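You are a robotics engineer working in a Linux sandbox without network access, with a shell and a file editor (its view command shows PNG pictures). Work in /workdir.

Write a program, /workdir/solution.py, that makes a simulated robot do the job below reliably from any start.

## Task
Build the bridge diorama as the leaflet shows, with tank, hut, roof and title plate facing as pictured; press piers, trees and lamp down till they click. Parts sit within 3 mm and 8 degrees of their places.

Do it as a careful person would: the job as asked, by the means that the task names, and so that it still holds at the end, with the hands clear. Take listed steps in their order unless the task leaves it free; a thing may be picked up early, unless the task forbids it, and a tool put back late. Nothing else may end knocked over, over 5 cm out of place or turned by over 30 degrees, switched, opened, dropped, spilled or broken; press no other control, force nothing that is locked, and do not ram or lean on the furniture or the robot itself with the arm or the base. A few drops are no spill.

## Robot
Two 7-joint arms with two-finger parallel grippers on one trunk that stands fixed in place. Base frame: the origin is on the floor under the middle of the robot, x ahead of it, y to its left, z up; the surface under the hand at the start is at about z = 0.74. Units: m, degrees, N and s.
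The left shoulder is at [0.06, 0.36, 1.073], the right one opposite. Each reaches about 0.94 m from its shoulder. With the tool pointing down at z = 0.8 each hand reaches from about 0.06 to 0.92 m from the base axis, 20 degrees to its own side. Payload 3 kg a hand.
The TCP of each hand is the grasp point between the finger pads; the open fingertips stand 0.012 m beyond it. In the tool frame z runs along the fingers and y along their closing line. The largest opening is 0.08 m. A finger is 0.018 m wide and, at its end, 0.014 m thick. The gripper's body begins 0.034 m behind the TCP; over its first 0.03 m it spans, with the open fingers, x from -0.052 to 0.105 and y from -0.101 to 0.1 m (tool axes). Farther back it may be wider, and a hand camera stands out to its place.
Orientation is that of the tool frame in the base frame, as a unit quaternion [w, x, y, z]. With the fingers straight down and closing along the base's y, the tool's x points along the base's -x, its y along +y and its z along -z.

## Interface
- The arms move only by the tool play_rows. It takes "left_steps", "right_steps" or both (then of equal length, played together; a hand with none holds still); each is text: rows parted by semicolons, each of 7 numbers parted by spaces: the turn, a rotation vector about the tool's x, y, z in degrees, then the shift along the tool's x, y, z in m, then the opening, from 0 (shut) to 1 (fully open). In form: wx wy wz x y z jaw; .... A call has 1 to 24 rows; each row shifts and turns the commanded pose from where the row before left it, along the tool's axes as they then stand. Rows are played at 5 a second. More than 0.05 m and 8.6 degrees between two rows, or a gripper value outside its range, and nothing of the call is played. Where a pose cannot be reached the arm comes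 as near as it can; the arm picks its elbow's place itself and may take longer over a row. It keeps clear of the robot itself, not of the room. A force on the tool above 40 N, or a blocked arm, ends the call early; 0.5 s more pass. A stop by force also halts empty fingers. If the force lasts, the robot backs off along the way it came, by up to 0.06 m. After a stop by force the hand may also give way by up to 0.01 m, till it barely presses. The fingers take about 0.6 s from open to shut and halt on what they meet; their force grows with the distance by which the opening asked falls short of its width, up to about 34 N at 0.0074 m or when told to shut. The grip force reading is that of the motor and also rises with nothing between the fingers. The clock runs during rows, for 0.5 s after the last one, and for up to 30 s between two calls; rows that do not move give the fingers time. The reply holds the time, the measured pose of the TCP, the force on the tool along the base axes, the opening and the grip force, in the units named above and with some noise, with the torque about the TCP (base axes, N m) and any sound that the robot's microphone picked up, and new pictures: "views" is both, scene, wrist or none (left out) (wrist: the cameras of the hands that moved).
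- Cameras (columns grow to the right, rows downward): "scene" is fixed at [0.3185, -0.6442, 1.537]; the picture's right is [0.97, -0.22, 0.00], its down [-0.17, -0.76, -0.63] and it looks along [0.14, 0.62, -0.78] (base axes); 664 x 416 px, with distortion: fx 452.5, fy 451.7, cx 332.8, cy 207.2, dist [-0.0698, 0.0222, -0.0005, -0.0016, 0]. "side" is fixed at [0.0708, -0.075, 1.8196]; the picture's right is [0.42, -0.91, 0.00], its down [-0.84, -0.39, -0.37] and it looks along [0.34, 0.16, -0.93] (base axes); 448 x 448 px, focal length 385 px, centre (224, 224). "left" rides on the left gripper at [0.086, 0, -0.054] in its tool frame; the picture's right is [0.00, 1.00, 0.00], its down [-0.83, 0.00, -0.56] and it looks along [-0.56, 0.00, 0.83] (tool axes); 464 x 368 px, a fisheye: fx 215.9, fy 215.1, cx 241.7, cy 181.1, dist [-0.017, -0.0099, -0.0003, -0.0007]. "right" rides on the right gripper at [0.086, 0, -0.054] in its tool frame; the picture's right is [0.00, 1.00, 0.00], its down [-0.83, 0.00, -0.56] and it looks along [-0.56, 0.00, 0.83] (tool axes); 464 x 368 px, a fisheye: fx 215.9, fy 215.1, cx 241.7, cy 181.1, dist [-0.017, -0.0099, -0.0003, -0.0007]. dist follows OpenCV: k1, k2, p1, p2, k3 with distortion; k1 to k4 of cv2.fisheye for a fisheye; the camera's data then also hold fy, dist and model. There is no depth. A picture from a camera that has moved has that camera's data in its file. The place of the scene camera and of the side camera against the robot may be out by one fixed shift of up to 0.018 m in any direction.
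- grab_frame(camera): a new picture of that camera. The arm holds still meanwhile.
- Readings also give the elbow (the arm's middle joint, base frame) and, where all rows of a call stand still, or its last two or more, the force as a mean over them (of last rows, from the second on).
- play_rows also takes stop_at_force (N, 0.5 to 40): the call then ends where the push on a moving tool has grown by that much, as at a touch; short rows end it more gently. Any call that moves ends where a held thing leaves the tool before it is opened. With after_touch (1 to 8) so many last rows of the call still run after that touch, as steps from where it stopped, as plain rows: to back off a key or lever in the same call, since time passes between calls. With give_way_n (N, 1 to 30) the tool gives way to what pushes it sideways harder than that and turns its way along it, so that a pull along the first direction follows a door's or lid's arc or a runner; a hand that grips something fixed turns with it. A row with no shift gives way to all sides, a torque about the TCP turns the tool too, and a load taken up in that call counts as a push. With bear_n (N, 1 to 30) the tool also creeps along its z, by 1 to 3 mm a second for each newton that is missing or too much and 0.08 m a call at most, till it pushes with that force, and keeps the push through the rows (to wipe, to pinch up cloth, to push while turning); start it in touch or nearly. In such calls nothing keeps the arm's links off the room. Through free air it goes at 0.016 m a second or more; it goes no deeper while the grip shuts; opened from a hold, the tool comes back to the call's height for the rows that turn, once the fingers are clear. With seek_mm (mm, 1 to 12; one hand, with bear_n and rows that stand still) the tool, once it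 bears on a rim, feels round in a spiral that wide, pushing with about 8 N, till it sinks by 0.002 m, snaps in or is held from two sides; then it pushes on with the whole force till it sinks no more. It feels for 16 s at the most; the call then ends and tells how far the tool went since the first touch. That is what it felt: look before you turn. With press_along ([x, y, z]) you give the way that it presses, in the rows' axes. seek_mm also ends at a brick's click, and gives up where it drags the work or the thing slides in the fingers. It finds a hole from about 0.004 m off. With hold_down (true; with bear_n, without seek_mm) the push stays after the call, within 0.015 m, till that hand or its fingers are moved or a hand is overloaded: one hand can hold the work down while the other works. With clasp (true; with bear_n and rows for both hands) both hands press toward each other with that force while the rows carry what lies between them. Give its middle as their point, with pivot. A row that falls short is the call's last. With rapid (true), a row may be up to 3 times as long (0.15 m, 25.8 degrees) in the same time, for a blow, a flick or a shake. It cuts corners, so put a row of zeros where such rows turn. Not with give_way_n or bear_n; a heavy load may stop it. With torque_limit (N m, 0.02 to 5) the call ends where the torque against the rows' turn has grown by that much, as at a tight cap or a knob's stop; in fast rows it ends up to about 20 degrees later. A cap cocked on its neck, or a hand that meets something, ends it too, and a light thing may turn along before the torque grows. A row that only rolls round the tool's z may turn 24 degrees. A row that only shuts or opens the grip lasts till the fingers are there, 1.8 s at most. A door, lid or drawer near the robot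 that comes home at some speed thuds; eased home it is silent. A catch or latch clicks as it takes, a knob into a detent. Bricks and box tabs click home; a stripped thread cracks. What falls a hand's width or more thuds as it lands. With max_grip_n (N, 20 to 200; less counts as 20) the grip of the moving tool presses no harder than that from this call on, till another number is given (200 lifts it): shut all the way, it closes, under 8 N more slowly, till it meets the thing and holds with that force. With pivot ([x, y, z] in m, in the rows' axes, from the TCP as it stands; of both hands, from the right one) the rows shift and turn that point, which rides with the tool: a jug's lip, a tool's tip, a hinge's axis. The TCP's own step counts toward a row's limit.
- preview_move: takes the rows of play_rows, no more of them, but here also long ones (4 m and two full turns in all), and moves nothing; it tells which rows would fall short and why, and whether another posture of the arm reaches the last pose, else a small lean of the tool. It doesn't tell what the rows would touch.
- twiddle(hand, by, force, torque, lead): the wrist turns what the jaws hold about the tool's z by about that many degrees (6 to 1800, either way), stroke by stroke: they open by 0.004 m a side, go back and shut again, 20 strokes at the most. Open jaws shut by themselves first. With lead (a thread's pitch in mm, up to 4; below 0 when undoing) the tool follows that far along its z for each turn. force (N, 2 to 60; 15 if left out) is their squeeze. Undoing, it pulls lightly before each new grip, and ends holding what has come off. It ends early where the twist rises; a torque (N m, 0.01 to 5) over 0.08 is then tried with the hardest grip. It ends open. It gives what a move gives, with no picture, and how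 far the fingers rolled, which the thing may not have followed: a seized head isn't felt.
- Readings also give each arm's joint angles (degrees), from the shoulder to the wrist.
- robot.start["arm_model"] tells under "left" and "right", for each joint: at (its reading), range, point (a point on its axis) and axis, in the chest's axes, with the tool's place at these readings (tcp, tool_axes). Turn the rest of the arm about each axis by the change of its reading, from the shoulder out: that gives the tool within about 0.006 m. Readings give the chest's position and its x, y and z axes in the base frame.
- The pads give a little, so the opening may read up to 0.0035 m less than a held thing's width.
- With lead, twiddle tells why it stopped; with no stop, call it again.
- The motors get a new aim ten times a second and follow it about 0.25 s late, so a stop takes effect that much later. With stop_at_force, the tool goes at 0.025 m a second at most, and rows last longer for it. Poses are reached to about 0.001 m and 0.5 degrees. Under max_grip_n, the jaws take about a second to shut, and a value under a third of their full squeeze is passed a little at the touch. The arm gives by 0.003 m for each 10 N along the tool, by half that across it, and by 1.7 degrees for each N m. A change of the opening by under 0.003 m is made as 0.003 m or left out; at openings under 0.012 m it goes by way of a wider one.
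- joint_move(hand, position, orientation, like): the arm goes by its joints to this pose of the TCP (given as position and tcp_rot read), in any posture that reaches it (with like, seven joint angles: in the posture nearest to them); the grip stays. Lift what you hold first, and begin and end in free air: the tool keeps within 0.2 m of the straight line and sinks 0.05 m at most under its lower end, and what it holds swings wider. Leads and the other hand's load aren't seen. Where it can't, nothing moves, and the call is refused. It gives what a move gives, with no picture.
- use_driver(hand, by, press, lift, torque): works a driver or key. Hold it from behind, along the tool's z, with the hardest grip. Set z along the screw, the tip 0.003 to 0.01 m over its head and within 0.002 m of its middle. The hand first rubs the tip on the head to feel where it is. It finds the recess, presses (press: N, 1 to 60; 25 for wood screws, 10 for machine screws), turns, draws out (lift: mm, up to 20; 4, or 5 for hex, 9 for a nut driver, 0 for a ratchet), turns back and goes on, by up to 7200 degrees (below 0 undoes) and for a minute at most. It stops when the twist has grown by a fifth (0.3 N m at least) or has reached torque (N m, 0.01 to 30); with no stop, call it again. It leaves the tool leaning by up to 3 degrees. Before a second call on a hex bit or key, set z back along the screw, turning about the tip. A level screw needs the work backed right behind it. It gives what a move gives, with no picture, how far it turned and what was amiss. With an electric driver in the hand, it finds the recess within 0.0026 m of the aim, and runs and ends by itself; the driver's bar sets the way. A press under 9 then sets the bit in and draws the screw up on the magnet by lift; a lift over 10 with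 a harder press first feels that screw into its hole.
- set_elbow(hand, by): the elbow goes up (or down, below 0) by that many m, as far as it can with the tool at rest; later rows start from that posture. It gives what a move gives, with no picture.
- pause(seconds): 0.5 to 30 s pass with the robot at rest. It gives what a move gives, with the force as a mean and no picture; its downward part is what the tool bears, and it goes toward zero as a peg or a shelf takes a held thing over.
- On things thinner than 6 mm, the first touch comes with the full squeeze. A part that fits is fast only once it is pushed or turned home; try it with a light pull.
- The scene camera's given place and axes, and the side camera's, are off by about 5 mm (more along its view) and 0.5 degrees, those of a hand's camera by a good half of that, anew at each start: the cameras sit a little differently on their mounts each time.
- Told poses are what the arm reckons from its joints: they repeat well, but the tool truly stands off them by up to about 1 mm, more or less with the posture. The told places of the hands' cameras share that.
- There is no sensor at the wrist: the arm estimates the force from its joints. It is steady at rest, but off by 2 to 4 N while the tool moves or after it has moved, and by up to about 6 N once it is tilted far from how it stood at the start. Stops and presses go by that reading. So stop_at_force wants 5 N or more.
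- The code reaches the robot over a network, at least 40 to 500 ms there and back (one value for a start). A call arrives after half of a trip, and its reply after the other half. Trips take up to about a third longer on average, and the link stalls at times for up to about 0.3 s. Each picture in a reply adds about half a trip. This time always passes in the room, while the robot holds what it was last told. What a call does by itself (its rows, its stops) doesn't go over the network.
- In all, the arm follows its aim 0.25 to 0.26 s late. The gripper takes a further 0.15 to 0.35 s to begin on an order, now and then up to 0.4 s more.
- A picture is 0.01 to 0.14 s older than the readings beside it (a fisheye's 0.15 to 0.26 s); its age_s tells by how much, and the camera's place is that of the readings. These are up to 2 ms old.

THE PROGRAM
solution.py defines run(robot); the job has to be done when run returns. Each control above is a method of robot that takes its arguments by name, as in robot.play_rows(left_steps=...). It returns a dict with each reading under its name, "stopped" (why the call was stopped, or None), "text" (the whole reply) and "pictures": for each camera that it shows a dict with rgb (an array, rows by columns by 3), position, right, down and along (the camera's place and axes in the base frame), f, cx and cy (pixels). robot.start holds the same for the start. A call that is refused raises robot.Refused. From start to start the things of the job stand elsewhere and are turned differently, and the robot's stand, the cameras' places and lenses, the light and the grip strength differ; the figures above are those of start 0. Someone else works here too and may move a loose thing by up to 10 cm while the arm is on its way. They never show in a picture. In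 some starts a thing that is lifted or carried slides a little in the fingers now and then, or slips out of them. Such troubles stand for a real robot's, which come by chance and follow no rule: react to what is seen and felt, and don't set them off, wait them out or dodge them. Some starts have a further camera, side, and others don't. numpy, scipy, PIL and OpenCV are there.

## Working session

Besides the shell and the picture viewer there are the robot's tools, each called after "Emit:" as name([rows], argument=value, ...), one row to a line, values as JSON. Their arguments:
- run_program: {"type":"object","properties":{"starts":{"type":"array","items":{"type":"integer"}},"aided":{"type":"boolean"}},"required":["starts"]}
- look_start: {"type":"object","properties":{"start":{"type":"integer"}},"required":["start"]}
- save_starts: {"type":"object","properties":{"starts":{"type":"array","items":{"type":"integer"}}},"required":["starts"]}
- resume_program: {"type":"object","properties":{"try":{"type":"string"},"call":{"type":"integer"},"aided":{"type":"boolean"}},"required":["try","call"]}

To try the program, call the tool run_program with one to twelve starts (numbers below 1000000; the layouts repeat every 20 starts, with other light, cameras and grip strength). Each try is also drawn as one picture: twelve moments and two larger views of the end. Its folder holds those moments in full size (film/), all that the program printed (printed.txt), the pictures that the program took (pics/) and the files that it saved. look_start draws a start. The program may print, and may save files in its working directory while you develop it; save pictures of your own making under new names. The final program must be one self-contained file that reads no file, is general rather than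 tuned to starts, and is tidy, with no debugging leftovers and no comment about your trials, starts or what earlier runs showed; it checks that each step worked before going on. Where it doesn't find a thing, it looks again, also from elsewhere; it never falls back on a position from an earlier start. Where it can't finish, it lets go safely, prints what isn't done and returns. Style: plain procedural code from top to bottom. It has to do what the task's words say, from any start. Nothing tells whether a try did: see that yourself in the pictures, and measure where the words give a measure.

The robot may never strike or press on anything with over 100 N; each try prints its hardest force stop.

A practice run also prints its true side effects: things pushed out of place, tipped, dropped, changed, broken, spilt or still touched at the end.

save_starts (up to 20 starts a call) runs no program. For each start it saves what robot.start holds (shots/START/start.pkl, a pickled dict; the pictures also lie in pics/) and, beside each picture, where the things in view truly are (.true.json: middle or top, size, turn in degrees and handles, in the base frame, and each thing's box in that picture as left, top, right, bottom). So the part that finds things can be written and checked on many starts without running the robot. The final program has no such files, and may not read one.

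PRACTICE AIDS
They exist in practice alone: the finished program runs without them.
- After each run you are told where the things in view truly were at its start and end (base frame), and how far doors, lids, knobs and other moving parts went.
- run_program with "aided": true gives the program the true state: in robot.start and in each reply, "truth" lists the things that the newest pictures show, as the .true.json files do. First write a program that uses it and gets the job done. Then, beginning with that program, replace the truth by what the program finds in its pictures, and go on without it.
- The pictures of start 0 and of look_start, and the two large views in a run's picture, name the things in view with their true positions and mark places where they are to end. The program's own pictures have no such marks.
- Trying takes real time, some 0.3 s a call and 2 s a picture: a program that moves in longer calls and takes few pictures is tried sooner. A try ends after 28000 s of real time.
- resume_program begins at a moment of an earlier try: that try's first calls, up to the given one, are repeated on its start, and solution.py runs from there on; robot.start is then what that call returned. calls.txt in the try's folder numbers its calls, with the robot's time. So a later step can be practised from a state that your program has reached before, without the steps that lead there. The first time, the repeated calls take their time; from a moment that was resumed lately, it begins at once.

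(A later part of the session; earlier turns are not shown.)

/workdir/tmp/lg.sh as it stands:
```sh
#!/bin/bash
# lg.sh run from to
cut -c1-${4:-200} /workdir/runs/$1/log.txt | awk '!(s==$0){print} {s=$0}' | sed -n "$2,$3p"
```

```bash
cd /workdir && cat src/32_fit.py src/34_find.py
```

```text
# ---------------------------------------------------------------- fitting models to edges

# How far a fit may be expected to shift (m) and turn (rad) a thing, along and about three axes.
ON_TABLE = np.array([0.02, 0.02, 1e-6, 1e-6, 1e-6, 0.3])
IN_FINGERS = np.array([0.0003, 0.0015, 0.002, 0.005, 0.005, 0.01])
IN_SEAT = np.array([0.0003, 0.0003, 0.0003, 1e-6, 1e-6, 0.005])
ANY_WAY = np.array([0.003, 0.003, 0.003, 0.06, 0.06, 0.06])
FALLEN = np.array([0.005, 0.005, 0.005, 0.2, 0.2, 0.2])


def scene_for(view, thing):
    """The thing, then the fingers and all else that may hide it or lie behind it."""
    return [thing] + fingers(view) + others(thing)


def edge_points(view, thing):
    """Points on the thing's visible edges, their pixels and normals, and the materials on both sides."""
    shape, eye = SHAPES[thing.kind], camera(view)[:3, 3]
    facing = shape.normals @ apply(inv(thing.pose), eye) + shape.offsets > 0
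    start, end, left, right = shape.edges.T
    sharp = (shape.normals[left] * shape.normals[right]).sum(1) < 0.65
    shown = (facing[left] != facing[right]) | (facing[left] & sharp)
    start, end = apply(thing.pose, shape.vertices[start[shown]]), apply(thing.pose, shape.vertices[end[shown]])
    spacing = 2 + 25 * shape.radius
    counts = np.round(np.linalg.norm(project(view, start) - project(view, end), axis=1) / spacing).astype(int)
    edge = np.repeat(np.arange(len(counts)), counts)
    share = (np.arange(len(edge)) - (np.cumsum(counts) - counts)[edge] + 0.5) / counts[edge]
    points = start[edge] + (end - start)[edge] * share[:, None]
    pixels = project(view, points)
    normals = unit(project(view, points + (end - start)[edge] * 1e-3) - pixels)[:, ::-1] * (-1, 1)
    probes = pixels + normals * np.array([0, -0.3, 0.3])[:, None, None]
    reach, material, surface, _ = (np.array(np.split(found, 3)) for found in
                                   trace(view, probes.reshape(-1, 2), scene_for(view, thing)))
    real = ((material[1] != material[2]) | ((surface[1] * surface[2]).sum(1) < 0.65)
            | (np.abs(reach[1] - reach[2]) > 4 * MM))
    keep = real & usable(view, pixels) & (reach[0] > np.linalg.norm(points - eye, axis=1) - 0.3 * MM)
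    return points[keep], pixels[keep], normals[keep], material[1:, keep]


def edge_misfit(view, thing, reach):
    """Edge points, how their pixels follow them, how far off the pictured edges lie and how surely."""
    points, pixels, normals, sides = edge_points(view, thing)
    if not len(points):
        return points, points, np.zeros(0), np.zeros(0)
    steps = np.arange(-2 * reach - 4, 2 * reach + 5) / 2
    lines = pixels[:, None] + normals[:, None] * steps[:, None]
    rgb = 1 + sum(sample(view.rgb, lines + side * normals[:, None, ::-1] * (-1, 1)) for side in (-1, 0, 1)) / 3
    light = (rgb / arms[view.hand].white) ** 1.8
    change = ndimage.gaussian_filter1d(light / light.mean((1, 2), keepdims=True), 1.2, axis=1, order=1)
    contrast = np.sqrt(change.mean(2) ** 2 + 9 * change.var(2))
    tone = tones(view, rgb)
    before, after = likeness(tone, sides[0][:, None]), likeness(tone, sides[1][:, None])
    fitting = (0.2 + before[:, :-8]) * (0.2 + after[:, 8:]) / 1.44
    reverse = (0.2 + after[:, :-8]) * (0.2 + before[:, 8:]) / 1.44
    fitting = fitting * np.minimum(1, 0.2 + fitting / reverse)
    low, middle, high = contrast[:, 3:-5], contrast[:, 4:-4], contrast[:, 5:-3]
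    sure = ((middle >= low) & (middle > high)) * np.sqrt(fitting) * middle ** 2 / (middle ** 2 + 0.033 ** 2)
    best = np.arange(len(points)), (sure * np.exp(-(steps[4:-4] / reach) ** 2)).argmax(1)
    offsets = steps[4:-4][best[1]] + ((high - low) / np.maximum(2 * middle - low - high, 1e-9))[best].clip(-1, 1) / 4
    slopes = np.stack([((project(view, points + axis) - pixels) * normals).sum(1) for axis in np.eye(3) * 1e-5], 1)
    return points, slopes / 1e-5, offsets, sure[best] / (1 + (offsets / (0.35 * reach)) ** 2)


def lever(pivot, points, slopes):
    """How edge pixels follow the shifts and turns of a frame that carries the points."""
    return np.c_[slopes @ pivot[:3, :3], np.cross(points - pivot[:3, 3], slopes) @ pivot[:3, :3]]


def refine(thing, views, freedom=ON_TABLE, axes=np.eye(3), reaches=(10, 8, 6, 4, 3, 2, 2)):
    """Moves a thing's pose onto its pictured edges; returns the share of edges that are then met."""
    moved, met = np.zeros(6), []
    for reach in reaches:
        pivot = frame(apply(thing.pose, SHAPES[thing.kind].middle), axes)
        stiffness, pull, met = np.diag(freedom ** -2.0), -moved / freedom ** 2, []
        for view in views:
            points, slopes, offsets, weights = edge_misfit(view, thing, reach)
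            J = lever(pivot, points, slopes)
            stiffness, pull = stiffness + (J.T * weights) @ J, pull + (J.T * weights) @ offsets
            met += list(weights)
        step = np.linalg.solve(stiffness, pull)
        thing.pose, moved = pivot @ twist(step) @ inv(pivot) @ thing.pose, moved + step
    return sum(met) / max(len(met), 20)


def calibrate(base, views):
    """Fits the base's pose together with the places of the cameras on the hands."""
    freedom = np.r_[ON_TABLE, np.tile(np.repeat([0.004, 0.006], 3), 2)]
    moved = np.zeros(18)
    for reach in (10, 10, 8, 6, 4, 3, 2, 2, 2):
        stiffness, pull = np.diag(freedom ** -2.0), -moved / freedom ** 2
        for view in views:
            points, slopes, offsets, weights = edge_misfit(view, base, reach)
            by_camera = -lever(camera(view), points, slopes)
            J = np.hstack([lever(base.pose, points, slopes)] + [by_camera * (view.hand == hand) for hand in HANDS])
            stiffness, pull = stiffness + (J.T * weights) @ J, pull + (J.T * weights) @ offsets
        step = np.linalg.solve(stiffness, pull)
        base.pose, moved = base.pose @ twist(step[:6]), moved + step
        for hand, change in zip(HANDS, step[6:].reshape(2, 6)):
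            arms[hand].mount = arms[hand].mount @ twist(change)

# ---------------------------------------------------------------- finding things

FLAT_BONUS = 0.05
# Heights (mm) of what a part can lie flat on: the table, the water, the rims in it, the banks.
LEVELS = (0, 12.7, 18.7, 42)


def level_grid(x0, x1, y0, y1, cell, height=TABLE):
    x, y = np.mgrid[x0:x1:cell, y0:y1:cell]
    return np.stack([x, y, np.full_like(x, height)], -1)


def square_grid(centre, half, cell):
    half = math.ceil(half / cell) * cell
    return level_grid(centre[0] - half, centre[0] + half + cell / 2, centre[1] - half,
                      centre[1] + half + cell / 2, cell, centre[2])


def covered(view, things, grid, only=None):
    """The cells of a level grid that things cover in a view; with only, their solids of these materials."""
    mask, eye = np.zeros(grid.shape[:2], np.uint8), camera(view)[:3, 3]
    cell = grid[1, 0, 0] - grid[0, 0, 0]
    for thing in things:
        for (material, _), corners in zip(SOLIDS[thing.kind], SHAPES[thing.kind].solids):
            if only is None or material.split()[0] in only:
                cells = (on_level(view, apply(thing.pose, corners) - eye, grid[0, 0, 2]) - grid[0, 0]) / cell
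                cv2.fillConvexPoly(mask, cv2.convexHull((16 * cells[:, 1::-1]).astype(np.int32)), 1, shift=4)
    return mask


def grown(mask, cells):
    return cv2.dilate(mask, cv2.getStructuringElement(cv2.MORPH_ELLIPSE, (2 * cells + 1,) * 2))


def evidence(view, materials, grid, known):
    """How much a grid's cells look like any of the materials, and which are seen past the known things."""
    pixels = project(view, grid)
    seen = usable(view, pixels) & (grown(covered(view, known + fingers(view), grid), 1) == 0)
    tone = tones(view, sample(view.rgb, pixels))
    like = np.max([likeness(tone, MATERIALS.index(name)) for name in materials], axis=0)
    if "table" not in materials:
        like = like * (1 - likeness(tone, 0))
    return (like * seen).astype(np.float32), seen


def overview(views, materials, grid, known):
    """The evidence of several views together; near views count most."""
    total, weights = 0, 1e-3
    for view in views:
        like, seen = evidence(view, materials, grid, known)
        weight = seen * np.linalg.norm(grid - camera(view)[:3, 3], axis=2) ** -4
        total, weights = total + like * weight, weights + weight
    return (total / weights).astype(np.float32), weights > 1e-2


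def balance_white(views):
    """Takes the table's colour in each camera as its white."""
    for hand in HANDS:
        grid = level_grid(0.42, 0.7, -0.55, 0.55, 0.01)
        pixels = [(view, project(view, grid)) for view in views if view.hand == hand]
        colours = np.concatenate([sample(view.rgb, at)[usable(view, at)] for view, at in pixels])
        arms[hand].white = np.median(colours[colours.sum(1) > np.median(colours.sum(1))], axis=0)
        for spread in (0.03, 0.015, 0.01):
            warmth, greenness, brightness = tones(pixels[0][0], colours)
            arms[hand].white = colours[(np.hypot(warmth, greenness) < spread) & (brightness > -0.45)].mean(0)


def measure_table(views):
    """Finds the table's front and back edges and its left end; walls stand behind and to the left."""
    grid = level_grid(0.1, 1.3, -0.75, 1.1, 0.005)
    bare = overview(views, ["table"], grid, [])[0]
    patches = ndimage.label(ndimage.binary_opening(bare > 0.6, iterations=3))[0]
    top = patches == np.bincount(patches[patches > 0]).argmax()
    world.front, world.back = grid[top.sum(1) > 15, 0, 0][[0, -1]]
    world.right, world.left = grid[0, top.sum(0) > 15, 1][[0, -1]]


def over_table(point):
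    return world.front < point[0] < world.back and point[1] < world.left - 0.01


def resting(kind, attitude, x, y):
    """The pose of a thing that lies on the table in this attitude, with its middle over x, y."""
    shape = SHAPES[kind]
    middle = apply(attitude, shape.middle)
    return frame((x - middle[0], y - middle[1], TABLE - apply(attitude, shape.vertices)[:, 2].min())) @ attitude


def settled(kind, pose):
    """The pose in which a part would lie still on a level surface, righted from this one."""
    shape = SHAPES[kind]
    up = max((pose[:3, :3] @ rest[2, :3] for rest in stable_attitudes(shape)), key=lambda axis: axis[2])
    righting = Rotation.align_vectors((0, 0, 1), up)[0].as_matrix()
    x, y, z = apply(pose, shape.middle)
    flat = resting(kind, frame(axes=righting @ pose[:3, :3]), x, y)
    return min((shift(z=level) @ flat for level in LEVELS), key=lambda lying: abs(apply(lying, shape.middle)[2] - z))


def middle_of(thing):
    return apply(thing.pose, SHAPES[thing.kind].middle)


def variants(kind, pose):
    """The poses that are the same as this one for a part of this kind."""
    count = SYMMETRY.get(kind, 1)
    return [pose @ turn("z", 360 * i / count) for i in range(count)]


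def nearest_variant(kind, pose, like):
    """The pose that is the same as this one for a part of this kind and most like another."""
    change, count = inv(pose) @ like, SYMMETRY.get(kind, 1)
    angle = math.degrees(math.atan2(change[1, 0] - change[0, 1], change[0, 0] + change[1, 1]))
    return pose @ turn("z", angle if count > 2 else round(angle * count / 360) * 360 / count)


def both_ways(pose):
    return [pose, pose @ turn("z", 180)]


def mismatch(kind, pose, like):
    """By how many mm or degrees two poses of a part differ."""
    return max(apart(nearest_variant(kind, pose, like), like))


def clearest(views, point, known, count=3):
    """The nearest views that show a point."""
    def shows(view):
        pixel = project(view, np.array([point]))
        return (usable(view, pixel)[0] and trace(view, pixel, known + fingers(view))[0][0]
                > np.linalg.norm(point - camera(view)[:3, 3]) - 0.02)
    return sorted(filter(shows, views), key=lambda view: np.linalg.norm(camera(view)[:3, 3] - point))[:count]


def match_outline(kind, rests, views, centre, reach, known):
    """Scores and poses at which a kind's outline matches the pictures near a point, best first."""
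    radius, materials = SHAPES[kind].radius, LOOKS[kind].split()
    cell, half = max(1.5 * MM, radius / 45), 1.25 * radius + 10 * MM
    patch, whole = square_grid(centre, half, cell), square_grid(centre, half + reach, cell)
    pictures = [evidence(view, materials, whole, known)[0] for view in views]
    found = []
    for rest in rests:
        scan = []
        for yaw in range(0, 360, 6 if radius > 0.06 else 10):
            thing, total = Record(kind=kind, pose=resting(kind, turn("z", yaw) @ rest, *centre[:2])), 0
            for view, picture in zip(views, pictures):
                inside = covered(view, [thing], patch, materials)
                ring = grown(inside, 4) - grown(inside, 1)
                stencil = inside / (inside.sum() + 1) - ring / (ring.sum() + 1)
                total = total + cv2.matchTemplate(picture, stencil.astype(np.float32), cv2.TM_CCORR) / len(views)
            step = whole[np.unravel_index(total.argmax(), total.shape)] - patch[0, 0]
            scan.append((total.max(), frame(step) @ thing.pose))
        scores = np.array([score for score, _ in scan])
        found += [scan[i] for i in np.flatnonzero(scores == ndimage.maximum_filter1d(scores, 7, mode="wrap"))[:6]]
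    return sorted(found, key=lambda entry: -entry[0])


def agreement(thing, views):
    """How well the pixels on and round a thing show the materials that they should, from 0 to 1."""
    shape = SHAPES[thing.kind]
    points = apply(thing.pose, shape.skin[::len(shape.skin) // 700 + 1])
    likes, materials = [], []
    for view in views:
        pixels = project(view, points) + np.random.default_rng(0).normal(0, 3, (len(points), 2))
        _, material, _, index = trace(view, pixels, scene_for(view, thing))
        like = likeness(tones(view, sample(view.rgb, pixels[None])[0]), material)
        own = usable(view, pixels) & (index <= 0)
        likes, materials = np.r_[likes, like[own]], np.r_[materials, material[own]]
    weights = (np.bincount(materials.astype(int), minlength=1) + 10.0)[materials.astype(int)] ** -0.7
    return (likes * weights).sum() / max(weights.sum(), 2)


def rank(thing, poses, views, *freedom):
    """Quality and pose of each guess at a thing's pose after fitting it to the views, best first."""
    ranked = []
    for pose in poses:
        guess = Record(name=thing.name, kind=thing.kind, pose=pose)
        ranked.append((math.sqrt(refine(guess, views, *freedom) * agreement(guess, views)), guess.pose))
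    return sorted(ranked, key=lambda entry: -entry[0])


def rank_fallen(thing, poses, views):
    """Like rank, for a part that may lie in any way; to lie flat is likelier, and to lean on nothing is not."""
    loose = rank(thing, poses, views, FALLEN)
    flat = rank(thing, [settled(thing.kind, pose) for _, pose in loose[:5]], views)
    ranked = [(quality + FLAT_BONUS, pose) for quality, pose in flat]
    ranked += [(quality - 2 * FLAT_BONUS * (room_round(thing, pose) > 8 * MM), pose) for quality, pose in loose]
    return sorted(ranked, key=lambda entry: -entry[0])


def nudged(pose):
    """A pose and its near neighbours, so that a fit does not stay caught on the wrong edges."""
    return [pose] + [frame(axis * (1, 1, 0) * step * MM) @ pose for axis in pose[:3, :3].T if abs(axis[2]) < 0.6
                     for step in (-5, -2.5, 2.5, 5)]


def others(thing):
    return [other_thing for other_thing in world.things if other_thing.name != thing.name and not other_thing.lost]


def loose_parts():
    return [thing for thing in world.things if thing.kind not in FIXTURES and thing.seat is None]


def likely_places(thing, views, around=None, reach=0.15):
    """The middles of patches in a thing's colours that no other known thing accounts for, best first."""
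    kind, known = thing.kind, others(thing)
    size, cell = min(SHAPES[kind].radius, 0.1), 3 * MM
    grid = level_grid(world.front, world.back, world.right, world.left - 0.015, cell, TABLE + min(size / 3, 0.03))
    like = overview(views, ["paper"] if kind == "leaflet" else LOOKS[kind].split(), grid, known)[0]
    bare, seen = overview(views, ["table"], grid, known)
    crowd = cv2.GaussianBlur(seen * (1 - bare), (0, 0), size / cell) * (kind not in FIXTURES)
    blobs, places = cv2.GaussianBlur(like, (0, 0), size / cell / 3) / (crowd + 0.05), []
    centre, reach = ((0, 0, 0), WORK_REACH) if around is None else (around, reach)
    blobs[np.linalg.norm((grid - centre)[..., :2], axis=2) > reach] = 0
    while len(places) < 10 and blobs.max() > 0.4:
        places.append(grid[np.unravel_index(blobs.argmax(), blobs.shape)])
        blobs[np.linalg.norm(grid - places[-1], axis=2) < size] = 0
    return places


def search(thing, views, *where):
    """The ranked guesses at the pose of a thing that rests on the table in one of its usual ways."""
    kind, known, matches = thing.kind, others(thing), []
    for centre in likely_places(thing, views, *where):
        near = clearest(views, centre, known)
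        if near:
            leeway = 0.15 if kind == "leaflet" else 0.7 * min(SHAPES[kind].radius, 0.1)
            for _ in range(1 + (kind in FIXTURES)):
                found = match_outline(kind, USUAL_RESTS.get(kind, [UPRIGHT]), near, centre, leeway, known)
                centre = np.r_[middle_of(Record(kind=kind, pose=found[0][1]))[:2], centre[2]]
                leeway = 0.03
            matches.append((found, near))
    best = max([found[0][0] for found, _ in matches], default=0)
    ranked = [entry for found, near in matches for entry in
              rank(thing, [pose for score, pose in found if score > max(0.7 * best, 0.2)], near)]
    return sorted(ranked, key=lambda entry: -entry[0])


def occupancy(thing, views, voxels):
    """How much the views speak for (1) or against (-1) a thing filling each voxel."""
    total, count = 0, 0
    for view in views:
        pixels = np.mgrid[:view.rgb.shape[1]:1.5, :view.rgb.shape[0]:1.5].T
        reach, material = (found.reshape(pixels.shape[:2]) for found in
                           trace(view, pixels.reshape(-1, 2), others(thing) + fingers(view))[:2])
        tone = tones(view, sample(view.rgb, pixels))
        like = np.max([likeness(tone, MATERIALS.index(name)) for name in LOOKS[thing.kind].split()], axis=0)
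        expected = np.max([likeness(tone, np.roll(material, step, (0, 1)))
                           for step in product((-1, 0, 1), repeat=2)], axis=0)
        at = project(view, voxels.reshape(len(voxels), -1, 3))
        seen = usable(view, at) & (np.linalg.norm(voxels - camera(view)[:3, 3], axis=3).reshape(at.shape[:2])
                                   < sample(reach.astype(np.float32), at / 1.5) + 2 * MM)
        total, count = total + seen * sample((like - expected).astype(np.float32), at / 1.5), count + seen
    return np.where(count > 0, total / (count + 1), -0.3).reshape(voxels.shape[:3])


def search_fallen(thing, views, around):
    """The ranked guesses at the pose of a thing that may lie in any way, on the table or on other things."""
    shape, cell, rng = SHAPES[thing.kind], 3 * MM, np.random.default_rng(0)
    voxels = square_grid(np.r_[around[:2], TABLE], 0.17, cell)[:, :, None] + np.outer(np.arange(-2, 36), (0, 0, cell))
    field = occupancy(thing, views, voxels)
    chance = ndimage.gaussian_filter(np.maximum(field - 0.2, 0), shape.radius / cell / 4).ravel() ** 3 + 1e-30
    places = voxels.reshape(-1, 3)[rng.choice(len(chance), 1200, p=chance / chance.sum())]
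    turns, skin = Rotation.random(1200, rng).as_matrix(), shape.skin[::len(shape.skin) // 120 + 1] - shape.middle

    def fill(places, turns):
        points = (skin @ turns.swapaxes(1, 2) + places[:, None] - voxels[0, 0, 0]) / cell
        return ndimage.map_coordinates(field, np.moveaxis(points, 2, 0), order=1, cval=-0.5).mean(1)

    scores = fill(places, turns)
    for spread in np.geomspace(0.4, 0.03, 120):
        moved = places + rng.normal(0, spread * 0.015, places.shape)
        spins = rng.normal(0, spread * rng.random((len(places), 1)), places.shape)
        turned = Rotation.from_rotvec(spins).as_matrix() @ turns
        tried = fill(moved, turned)
        better = tried > scores
        places[better], turns[better], scores[better] = moved[better], turned[better], tried[better]
    poses = []
    for i in np.argsort(-scores)[:400]:
        pose = frame(places[i], turns[i]) @ frame(-shape.middle)
        if (len(poses) < 24 and scores[i] > 0.6 * scores.max()
                and all(mismatch(thing.kind, pose, kept) > 25 for kept in poses)):
            poses.append(pose)
    return rank_fallen(thing, poses, views)


def in_sight(thing, view):
    """The share of a thing that a view would show."""
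    skin = SHAPES[thing.kind].skin
    pixels = project(view, apply(thing.pose, skin[::len(skin) // 80 + 1]))
    return np.mean(usable(view, pixels) & (trace(view, pixels, scene_for(view, thing))[3] <= 0))


def marks_shown(thing, view):
    """How much a view speaks for or against a thing's strokes being where its pose puts them."""
    *edges, strokes = MARKS[thing.kind]
    along = np.arange(min(strokes) - 1, max(strokes) + 1, 0.5)
    points = apply(thing.pose, np.array([[(x, *across) for x in along] for across in np.linspace(*edges, 7)]) * MM)
    pixels = project(view, points)
    reach, _, normal, _ = trace(view, pixels[3], scene_for(view, thing))
    toward_eye = camera(view)[:3, 3] - points[3]
    seen = (usable(view, pixels[3]) & (reach > np.linalg.norm(toward_eye, axis=1) - 0.5 * MM)
            & ((normal * unit(toward_eye)).sum(1) > 0.35))
    if seen.mean() < 0.5:
        return 0
    darkness = -np.log(sample(view.rgb, pixels).sum(2) + 5).mean(0)
    pattern = np.exp(-(along[:, None] - strokes) ** 2).sum(1)
    darkness, pattern = (unit(seen * (ndimage.gaussian_filter1d(line, 1.5) - ndimage.gaussian_filter1d(line, 5)) + 1e-9)
                         for line in (darkness, pattern))
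    return (max(np.roll(pattern, step) @ darkness for step in range(-4, 5)) - 0.45) * seen.mean()


def lookalikes(thing, views):
    """A thing in each of the poses that could be taken for its present one, fitted to the views."""
    shape, guesses = SHAPES[thing.kind], []
    changes = [UPRIGHT] + LOOKALIKES.get(thing.kind, [])
    for tumble, change in product([UPRIGHT] + TUMBLES.get(thing.kind, []) * thing.tumbled, changes):
        pose = thing.pose @ frame(shape.middle) @ tumble @ frame(-shape.middle) @ change
        guess = Record(name=thing.name, kind=thing.kind, pose=pose, quality=0)
        if thing.tumbled:
            guess.quality, guess.pose = rank_fallen(thing, [pose], views)[0]
        elif len(changes) == 2:
            lowest, low = (apply(T, shape.vertices)[:, 2].min() for T in (thing.pose, pose))
            guess.pose = frame((0, 0, lowest - low)) @ pose
            refine(guess, views)
        guesses.append(guess)
    return guesses


def settle_facing(thing, views):
    """Gives a thing that of its look-alike poses which the pixels favour; tells whether they do so clearly."""
    guesses = lookalikes(thing, views)
    scores = np.array([500.0 * len(views) * guess.quality for guess in guesses])
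    for view in views:
        corners = np.concatenate([project(view, apply(guess.pose, SHAPES[thing.kind].vertices)) for guess in guesses])
        (left, top), (right, bottom) = corners.min(0), corners.max(0)
        pixels = np.mgrid[left:right:1.5, top:bottom:1.5].reshape(2, -1).T
        tone = tones(view, sample(view.rgb, pixels[None])[0])
        scores += [likeness(tone, trace(view, pixels, scene_for(view, guess))[1]) @ usable(view, pixels)
                   + (300 * marks_shown(guess, view) if thing.kind in MARKS else 0) for guess in guesses]
    thing.pose = guesses[scores.argmax()].pose
    return all(mismatch(thing.kind, guess.pose, thing.pose) < 20
               for guess, score in zip(guesses, scores) if score > scores.max() - 35)


def map_clutter(views):
    """Points on whatever else stands on the table, carved out of the space through which bare table shows.

    What stands to the right of the work and cannot be seen over may be as tall as the leaflet."""
    cell, layers, tall_layers = 0.01, 15, 13
    grid = level_grid(world.front + 0.02, world.back + 0.05, ARMS_RIGHT, world.left - 0.02, cell)
    carved, strange = np.zeros((*grid.shape[:2], layers), bool), np.zeros(grid.shape[:2])
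    for view in views:
        bare, seen = evidence(view, ["table"], grid, world.things)
        strange += seen * (1 - 2 * bare)
        patches = ndimage.label(ndimage.binary_opening(bare > 0.6, np.ones((3, 3))))[0]
        bare = ((patches > 0) & (np.bincount(patches.ravel())[patches] > 60)).astype(np.float32)
        eye = camera(view)[:3, 3]
        for layer in range(layers):
            beyond = on_level(view, grid + (0, 0, layer * cell) - eye) - grid[0, 0]
            carved[..., layer] |= sample(bare, beyond[..., 1::-1] / cell) > 0.6
    footprint = ndimage.binary_opening((strange > 1.2) & ~carved[..., 0], np.ones((2, 2)))
    footprint = footprint | ndimage.binary_closing(footprint, iterations=3)
    solid = ndimage.binary_dilation(footprint[..., None] & (np.cumsum(carved, axis=2) == 0))
    solid = np.dstack([solid] + [solid[..., -1] & (grid[..., 1] < WORK_RIGHT)] * tall_layers)
    world.clutter = np.argwhere(solid & ~ndimage.binary_erosion(solid)) * cell + grid[0, 0]


def unclutter(part):
    """Forgets clutter that was mapped where a part turns out to lie."""
    distance = cKDTree(apply(part.pose, SHAPES[part.kind].skin)[:, :2]).query(world.clutter[:, :2])[0]
    if distance.min(initial=FAR) < 5 * MM:
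        world.clutter = world.clutter[distance > 25 * MM]
```

```bash
cd /workdir && cat src/20_models.py; cat dev/rep.py; cat tmp/t43.py
```

```text
# ---------------------------------------------------------------- the kit

# Warmth, greenness and log brightness against the table; spread of hue and of brightness.
COLOURS = {
    "table": (0.0, 0.0, 0.0, 0.0, 0.25),
    "plinth": (0.115, -0.017, -1.4, 0.008, 0.3),
    "soil": (0.093, 0.017, -1.0, 0.006, 0.3),
    "water": (-0.185, 0.046, -0.6, 0.008, 0.35),
    "grass": (0.126, 0.152, -0.55, 0.012, 0.3),
    "road": (0.155, 0.022, -0.35, 0.002, 0.3),
    "stone": (0.042, 0.01, -0.45, 0.002, 0.45),
    "lug": (0.042, 0.01, -0.7, 0.002, 0.45),
    "peg": (0.045, 0.02, -0.2, 0.012, 0.4),
    "wood": (0.198, 0.004, -0.65, 0.003, 0.35),
    "steel": (0.3, -0.112, -1.0, 0.004, 0.35),
    "olive": (0.089, 0.076, -1.05, 0.015, 0.35),
    "barrel": (0.07, 0.062, -0.65, 0.008, 0.3),
    "brass": (0.335, 0.072, -0.65, 0.006, 0.4),
    "wall": (0.067, 0.017, -0.65, 0.003, 0.55),
    "door": (-0.2, -0.021, -1.3, 0.006, 0.35),
    "glass": (-0.035, 0.003, -1.4, 0.008, 0.3),
    "tile": (0.33, -0.12, -0.8, 0.004, 0.35),
    "iron": (-0.005, 0.0, -1.35, 0.003, 0.22),
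    "glow": (0.13, 0.035, -0.2, 0.006, 0.3),
    "bark": (0.128, -0.006, -1.35, 0.005, 0.35),
    "leaves": (0.077, 0.204, -1.0, 0.008, 0.35),
    "paper": (0.025, 0.01, -0.2, 0.005, 0.3),
    "ink": (0.06, 0.05, -1.1, 0.08, 0.2),
    "robot": (0.004, 0.006, -0.8, 0.003, 0.6),
}
MATERIALS = list(COLOURS)
PALETTE = np.array(list(COLOURS.values()), np.float32)
BOTH = (-1, 1)
PEGS = [(102, -46), (-108, -56), (-122, 58)]


def fence(material, x, y, half_x, half_y, wall, z0, z1):
    """Four walls round a rectangle."""
    return ([(material, box(x + s * half_x, x + s * (half_x + wall), y - half_y - wall, y + half_y + wall, z0, z1))
             for s in BOTH] +
            [(material, box(x - half_x - wall, x + half_x + wall, y + s * half_y, y + s * (half_y + wall), z0, z1))
             for s in BOTH])


def strut(x0, x1):
    return prism("y", -2, 2, [(x0 - 1.5, 5), (x0 + 1.5, 5), (x1 + 1.5, 31), (x1 - 1.5, 31)])


def printed(outline):
    """A picture on the leaflet's leaning face, given across it and up it."""
    return "ink", [(u, v / 2 - 96.5 - proud, v * 0.866) for u, v in outline for proud in (-1, 0.3)]


SOLIDS = {
    "leaflet": [("paper", prism("x", -210, 210, [(-96.5, 0), (56.5, 265), (60, 265), (96.5, 0)])),
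                printed([(38, 10), (165, 10), (165, 78), (38, 78)]),
                printed([(-160, 30), (-67, 11), (-45, 43), (-58, 55), (-139, 71)])],
    "base": [("plinth", box(-162, 162, -88, 88, 2.7, 12)), ("plinth", box(-145, 145, -70, 70, 0, 2.7)),
             ("water", box(-76.8, 76.8, -84, 84, 12, 12.7)), ("stone", box(105.7, 134.3, 42.7, 71.3, 42, 47))]
    + [("grass on soil", box(76.8 * s, 158 * s, 27.8 * t, 84 * t, 12, 42)) for s in BOTH for t in BOTH]
    + [("road on soil", box(76.8 * s, 158 * s, -27.8, 27.8, 12, 42)) for s in BOTH]
    + fence("stone", -40, 0, 10.7, 44.8, 2.7, 12, 18.8) + fence("stone", 40, 0, 10.7, 44.8, 2.7, 12, 18.8)
    + fence("plinth", 0, -72, 38.3, 7.3, 2.9, 12, 18.7)
    + [("peg", lathe([(3, 42), (3, 49), (2, 51)], x, y, 8)) for x, y in PEGS],
    "pier": [("stone", box(-10, 10, -44, 44, 0, 20))]
    + [("lug", box(-10, 10, a * s, b * s, 20, 26)) for s in BOTH for a, b in ((28.6, 31.6), (40.6, 44))],
    "deck": [("wood", box(-75, 75, -28, 28, 0, 8))] + [("wood", box(-75, 75, 25.3 * s, 28 * s, 8, 10.6)) for s in BOTH],
    "truss": [("steel", box(-75, 75, -4, 4, 0, 7)), ("steel", box(-52, 52, -2.5, 2.5, 29.2, 33.7))]
    + [("steel", strut(a * s, b * s)) for s in BOTH for a, b in ((73.5, 49), (24.5, 49), (24.5, 0))],
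    "tank": [("olive", [(x, y * s, z) for s in BOTH for x, y, z in (
                 (-55, 23.6, 0), (23.7, 23.6, 0), (-66.4, 25, 13.6), (-64.3, 25, 19), (29.6, 25, 15.6),
                 (16.6, 25, 19), (37, 17.5, 13.8))]),
             ("olive", [(x, y * s, z) for s in BOTH for x, y, z in (
                 (-38, 13.6, 18), (-23, 19.4, 18), (-5.5, 18, 18), (5, 5, 18),
                 (-34, 12.6, 32.2), (-21, 16.2, 32.2), (-3.4, 15.2, 32.2), (6, 5.4, 32.2))]),
             ("barrel", box(0, 67, -1.05, 1.05, 26.7, 28.8))],
    "plate": [("brass", prism("x", -38, 38, [(7, 0), (-7, 0), (-7, 6), (-2, 18.7), (7, 18.7)]))],
    "hut": fence("wall", 0, 0, 15, 15, 3, 0, 34)
    + [("door", box(-12, -1, -18.1, -17, 0, 26)), ("glass", box(4, 13, -18.1, -17, 14, 25))]
    + [("glass", box(17 * s, 18.1 * s, -7, 7, 14, 25)) for s in BOTH],
    "roof": [("tile", prism("x", -21, 21, [(-22.2, 7), (22.2, 7), (22.2, 10), (0, 23.2), (-22.2, 10)])),
             ("wall", box(-14.5, 14.5, -14.5, 14.5, 0, 7))],
    "tree": [("bark", lathe([(12, 0), (12, 3)])), ("bark", lathe([(6.2, 3), (6.2, 10), (3.6, 14.5)], sides=8)),
             ("bark", lathe([(3.6, 14.5), (3.6, 21)], sides=8)),
             ("leaves", lathe([(8.3, 21), (13.2, 27), (14, 35), (14, 53), (11.9, 63), (8.7, 71), (2.4, 79)],
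                              sides=12))],
    "lamp": [("iron", lathe([(10, 0), (10, 3)])), ("iron", lathe([(7, 3), (7, 15), (2.8, 19)], sides=12)),
             ("iron", lathe([(2.8, 19), (1.95, 52)], sides=8)), ("glow", lathe([(2.9, 52), (5.1, 62)], sides=12)),
             ("iron", lathe([(7.2, 62), (7.2, 62.6), (0.3, 67)], sides=12))],
    "finger": [("robot", box(-10.5, 10.5, -1, 16, -9, 13.5)), ("robot", box(-13, 13, 4, 28, -50, -6))],
}
SHAPES = {kind: make_shape(solids, {"leaflet": 10, "base": 5}.get(kind, 3)) for kind, solids in SOLIDS.items()}

# The materials that a thing is recognised by.
LOOKS = {"base": "grass road water soil", "leaflet": "ink", "deck": "wood", "tank": "olive barrel", "roof": "tile",
         "truss": "steel", "plate": "brass", "tree": "leaves bark", "pier": "stone lug",
         "hut": "wall door glass", "lamp": "iron glow"}
FIXTURES = ("base", "leaflet")
UPRIGHT = np.eye(4)
# The ways that a thing usually rests on the table.
USUAL_RESTS = {"pier": [UPRIGHT, turn("y", 90)], "tree": [UPRIGHT, turn("y", 88)], "lamp": [UPRIGHT, turn("y", 92.7)]}
# Turns that leave a part the same, and those that leave it only nearly the same.
SYMMETRY = {"pier": 2, "deck": 2, "truss": 2, "roof": 2, "tree": 12, "lamp": 12}
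LOOKALIKES = {"hut": [turn("z", 90), turn("z", 180), turn("z", 270)], "plate": [turn("z", 180)],
              "tank": [shift(-29) @ turn("z", 180)], "pier": [shift(z=20) @ turn("x", 180)]}
# Further turns about its middle that leave a part nearly the same, and may have happened if it fell.
TUMBLES = {"hut": [turn("x", 90), turn("x", 180), turn("x", 270), turn("y", 90), turn("y", 270)],
           "plate": [turn("x", angle) for angle in range(45, 360, 45)],
           "pier": [turn("y", 90)], "deck": [turn("x", 180)]}
# Plank joints and lettering: the edges (y, z) of the band that bears them and the strokes' places along x.
MARKS = {"deck": ((-18, 8), (18, 8), range(-63, 64, 6)),
         "plate": ((-5.6, 9.6), (-3.4, 15.1),
                   (-31.7, -29.2, -19, -18.5, -13.7, -11.5, -6.2, -1, 1.7, 8, 11.5, 16.7, 22.7, 25.7, 31.2))}

# The leaflet's steps: each part with its place on the base (mm), facing as its model does.
STEPS = [("pier", -40, 0, 14), ("pier", 40, 0, 14), ("deck", 0, 0, 34), ("tank", 7, 0, 42),
         ("truss", 0, 36, 34), ("truss", 0, -36, 34), ("plate", 0, -72, 13.8), ("hut", 120, 57, 42),
         ("roof", 120, 57, 69), ("lamp", 102, -46, 42), ("tree", -108, -56, 42), ("tree", -122, 58, 42)]
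CLICKING = ("pier", "tree", "lamp")
# Parts that bear the next one, which could not sit right without them.
BEARING = ("deck", "hut")
# Parts with which the diorama grows tall enough to stand in the hand's way.
TALL = ("tank", "hut")
# replay harness for debug runs
exec(open('/workdir/dev/off.py').read())
def open_run(name):
    d=pickle.load(open(f'/workdir/runs/{name}/dbg.pkl','rb')); set_up(Record(start=dict(d['start'],pictures=d['pics'])))
    for h in HANDS: arms[h].mount=d['arms'][h]['mount']; arms[h].white=d['arms'][h]['white']
    for k,v in d['world'].items(): setattr(world,k,v)
    return d['log']
def enter(e):
    world.reading=e['reading']; p=dict(e['pic']); p['rgb']=cv2.imdecode(p['rgb'],1)
    v=make_view(e['hand'],p); v.e=e; import copy
    world.things=[Record(**{"tumbled":False,**copy.deepcopy(t)}) for t in e["things"]]
    for h in HANDS: arms[h].load=None
    for t in world.things:
        if t.hand: t.pose=v.tool@inv(getattr(t,'held',t.grasp.pose)); arms[t.hand].load=t
    if len(world.things)>1: world.base,world.leaflet=world.things[:2]
    return v
def truth_of(e,t):
    c=[x for x in e['truth'] if kind_of(x)==t.kind]
    return min(c,key=lambda x:np.linalg.norm(np.array(x['centre'])-middle_of(t))) if c else None
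def caller(e): return '/'.join(x for x in e['stack'] if x not in('g','snapshot','call'))
def from_pics(run,name,gap=49.5):
    import json
    p=json.load(open(f'/workdir/runs/{run}/pics/{name}.json')); p['rgb']=cv2.imread(f'/workdir/runs/{run}/pics/{name}.png')[...,::-1]
    h=name.split('_')[1]; tool=told_camera(p)@inv(arms[h].told_mount)
    world.reading={h+'_position':tool[:3,3],h+'_finger_gap':gap*MM}
    return make_view(h,p)
exec(open('/workdir/dev/rep.py').read())
rng=np.random.default_rng(1); Q=[]
for run in sys.argv[1:]:
    log=open_run(run)
    for e in log:
        c=caller(e)
        if not any(k in c for k in ('line_up','is_seated','pick','lay')) or 'look_round' in c: continue
        v=enter(e); b=world.base
        if ('pick' in c or 'lay' in c) and in_sight(b,v)<=0.4: continue
        q=rank(b,[b.pose],[v])[0][0]; Q.append(q); true=b.pose
        try: follow_base([v])
        except Trouble: print('FALSE ALARM',run,e['call'],c,q,apart(true,b.pose),flush=True)
        if 'line_up' in c and rng.random()<0.6:
            v=enter(e); b=world.base; d=rng.uniform(12,40)*rng.choice([-1,1]); b.pose=true@(shift(d) if rng.random()<.7 else shift(y=d))
            for t in world.things:
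                if t.seat is not None: t.pose=b.pose@t.seat
            q=rank(b,[b.pose],[v])[0][0]
            try: follow_base([v]); print('SILENT',run,e['call'],f'{d:.0f} q {q:.2f} (true {Q[-1]:.2f})',np.round(apart(true,b.pose),1),flush=True)
            except Trouble: print('ok',f'{q:.2f}',end='; ')
print(len(Q),np.percentile(Q,[0,1,5,10,25,50,100]))
```

```bash
cd /workdir && cat dev/lg.sh; dev/lg.sh 041 8 "hut" 80 | cut -c1-220 | tail -60
```

```text
#!/bin/bash
# lg.sh run start from-regex lines
grep -v "    base\|  facing" /workdir/runs/$1_start$2/log.txt | awk -v p="$3" '$0~p{f=1} f' | sed 's/\(w[0-9]*\.[0-9]\)[0-9]*/\1/g' | cut -c1-200 | head -${4:-30}
[132 240s p30]   load gap 19.5 slid [ 0.5  0.  -0.3] est-true [ 0.6  0.1 -0.2] yaw -0.4 tilt 0.3/0
[134 244s p30]     TAP pier height 1.2 F [-0.7 -0.7  2.1] TRUE off base-axes [0.2 0.4 2. ] tap-axes [0.4 -0.1] yaw 0.0 tilt 0
[138 250s p30]     press True F 22.2 (unloaded -1.2)
[141 254s p30] PLAN pier cpu 2.0: lay l 1.4 w15 tilt30 at [386.5 391.5] gcost 0.0 sag 0 > l 1.5 w15 tilt60 at [477. 280.]
[147 266s p31]   spot pier True cpu 1.4 est-true [-0.6  0.8 -0. ]  tilt 90.0/90
[150 273s p31]     shut left gap 14.7
[151 275s p31]   pick True gap 14.7
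[155 281s p32]   load gap 14.7 slid [ 0.   0.3 -1.3] est-true [ 0.   0.2 -0.3] yaw -0.2 tilt 0.1/0
[160 290s p32] PLAN pier cpu 0.7: insert l 0.0 w20 tilt0 at [477. 280.] gcost 0.0 sag 0 > l 0.8 w20 tilt0 at [517.9 -25.5]
[165 298s p33]   spot pier True cpu 0.9 est-true [ 1. -0.  0.] yaw -0.3 tilt 0.0/0
[168 304s p33]     shut left gap 19.5
[169 306s p33]   pick True gap 19.5
[172 310s p33]    play_rows stopped: None heard: thud
[173 313s p33]     shut left gap 0.0
[173 313s p33] DROPPED pier
Setback: the pier was let fall.
[190 337s p37]   examined pier True cpu 7 at [529.9  90.8] est-true [ 0.7  0.1 -0. ]  tilt 90.0/90
[190 337s p37] PLAN pier cpu 3.4: lay l 2.9 w15 tilt30 at [584.3 101.2] gcost 0.0 sag 0 > l 1.1 w15 tilt60 at [357.  70.]
[194 352s p38]   spot pier True cpu 0.3 est-true [ 0.3 -0.2 -0. ]  tilt 90.0/90
[197 358s p38]     shut left gap 14.7
[198 360s p38]   pick True gap 14.7
[202 366s p39]   load gap 14.7 slid [-0.2 -0.2 -0.9] est-true [ 0.8 -0.3 -0.4] yaw 0.1 tilt 0.3/0
[207 375s p39] PLAN pier cpu 0.8: insert l 0.2 w20 tilt0 at [357.  70.] gcost 0.0 sag 0 > l 0.8 w20 tilt0 at [517.9 -25.5]
[212 382s p40]   spot pier True cpu 1.2 est-true [-0.1  0.4 -0. ] yaw -0.0 tilt 0.0/0
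[216 390s p41]   pick False gap 32.6
[216 390s p41] PLAN pier cpu 0.8: insert l 0.2 w20 tilt0 at [357.1  70.3] gcost 0.0 sag 0 > l 0.8 w20 tilt0 at [517.9 -25.5]
[221 398s p42]   spot pier True cpu 1.1 est-true [-0.3  0.4 -0. ] yaw -0.0 tilt 0.0/0
[224 405s p42]     shut left gap 19.5
[225 407s p42]   pick True gap 19.5
[228 410s p43]   load gap 19.5 slid [ 0.7 -0.1  0.1] est-true [ 0.6  0.5 -0.1] yaw -0.5 tilt 0.2/0
[231 415s p44]   load gap 19.5 slid [0.5 0.  0.2] est-true [-0.1  0.  -0.2] yaw -0.4 tilt 0.1/0
[233 420s p44]     TAP pier height 1.6 F [-2.3 -1.5  1.9] TRUE off base-axes [-0.4  0.6  2. ] tap-axes [0.6 0.4] yaw 0.0 tilt 0
[237 425s p44]     press True F 22.5 (unloaded -0.2)
[240 430s p44] PLAN deck cpu 0.5: insert l 0.0 w56 tilt0 at [491.3 441. ] gcost 0.0 sag 0 > l 0.1 w56 tilt0 at [530.1  12.6]
[245 438s p45]   spot deck True cpu 1.0 est-true [0.7 0.1 0.3] yaw -0.3 tilt 0.0/0
[248 445s p45]     shut left gap 55.0
[249 447s p45]   pick True gap 55.0
[252 454s p45]     shut left gap 0.0
[252 454s p45] DROPPED deck
Setback: the deck was let fall.
[269 478s p49]   examined deck True cpu 6 at [556.5 272.9] est-true [ 0.7 -0.   0.3] yaw -0.5 tilt 0.0/0
[269 478s p49] PLAN deck cpu 0.5: insert l 0.0 w56 tilt0 at [527.7 330. ] gcost 0.0 sag 0 > l 0.1 w56 tilt0 at [530.1  12.6]
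[274 490s p50]   spot deck True cpu 0.3 est-true [ 0.6 -0.2  0.3] yaw -0.4 tilt 0.0/0
[277 496s p50]     shut left gap 55.4
[278 498s p50]   pick True gap 55.4
[282 505s p51]   load gap 55.4 slid [ 0.3 -0.1  1.4] est-true [-0.  -0.5  0.9] yaw -0.2 tilt 0.1/0
[285 510s p52]   load gap 55.4 slid [ 0.1 -0.2  1.3] est-true [ 0.3 -0.1  0.7] yaw -0.4 tilt 0.1/0
[287 518s p52]     TAP deck height 1.0 F [-1.3 -0.8  1. ] TRUE off base-axes [0.7 1.2 0.7] tap-axes [0.7 1.3] yaw 0.0 tilt 0
[297 532s p55]   SITS deck True est-true [-0.1  0.3 -0.7] yaw -0.4 tilt 0.0/0 TRUE on base [0.7 1.2] foot 34.0 mid 40.0 yaw 0.0 tilt 0
[297 532s p55]   SEATED deck True TRUE on base [0.7 1.2] foot 34.0 mid 40.0 yaw 0.0 tilt 0
[297 532s p55] PLAN tank cpu 0.3: insert r 0.0 w50 tilt0 at [ 493.9 -462.3] gcost 0.0 sag 0 > r 0.9 w50 tilt0 at [527.8   5.6]
[303 549s p56]   spot tank True cpu 0.8 est-true [ 0.6 -0.8 -0.9] yaw -0.3 tilt 0.0/0
[306 556s p56]     shut right gap 49.6
[307 558s p56]   pick True gap 49.6
[310 563s p56]     shut right gap 0.0
[310 563s p56] DROPPED tank
Setback: the tank was let fall.
[325 582s p60]   examined tank True cpu 5 at [ 556.3 -254.9] est-true [ 0.6 -0.  -0. ]  tilt 84.8/90
[325 582s p60] PLAN tank cpu 3.6: pass r 0.2 w35.6 tilt22 at [ 575.5 -328. ] gcost 0.8 sag 0 > 
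[331 600s p61]   spot plate True cpu 0.8 est-true [1.2 1.1 0.4] yaw -0.2 tilt 0.0/0
```

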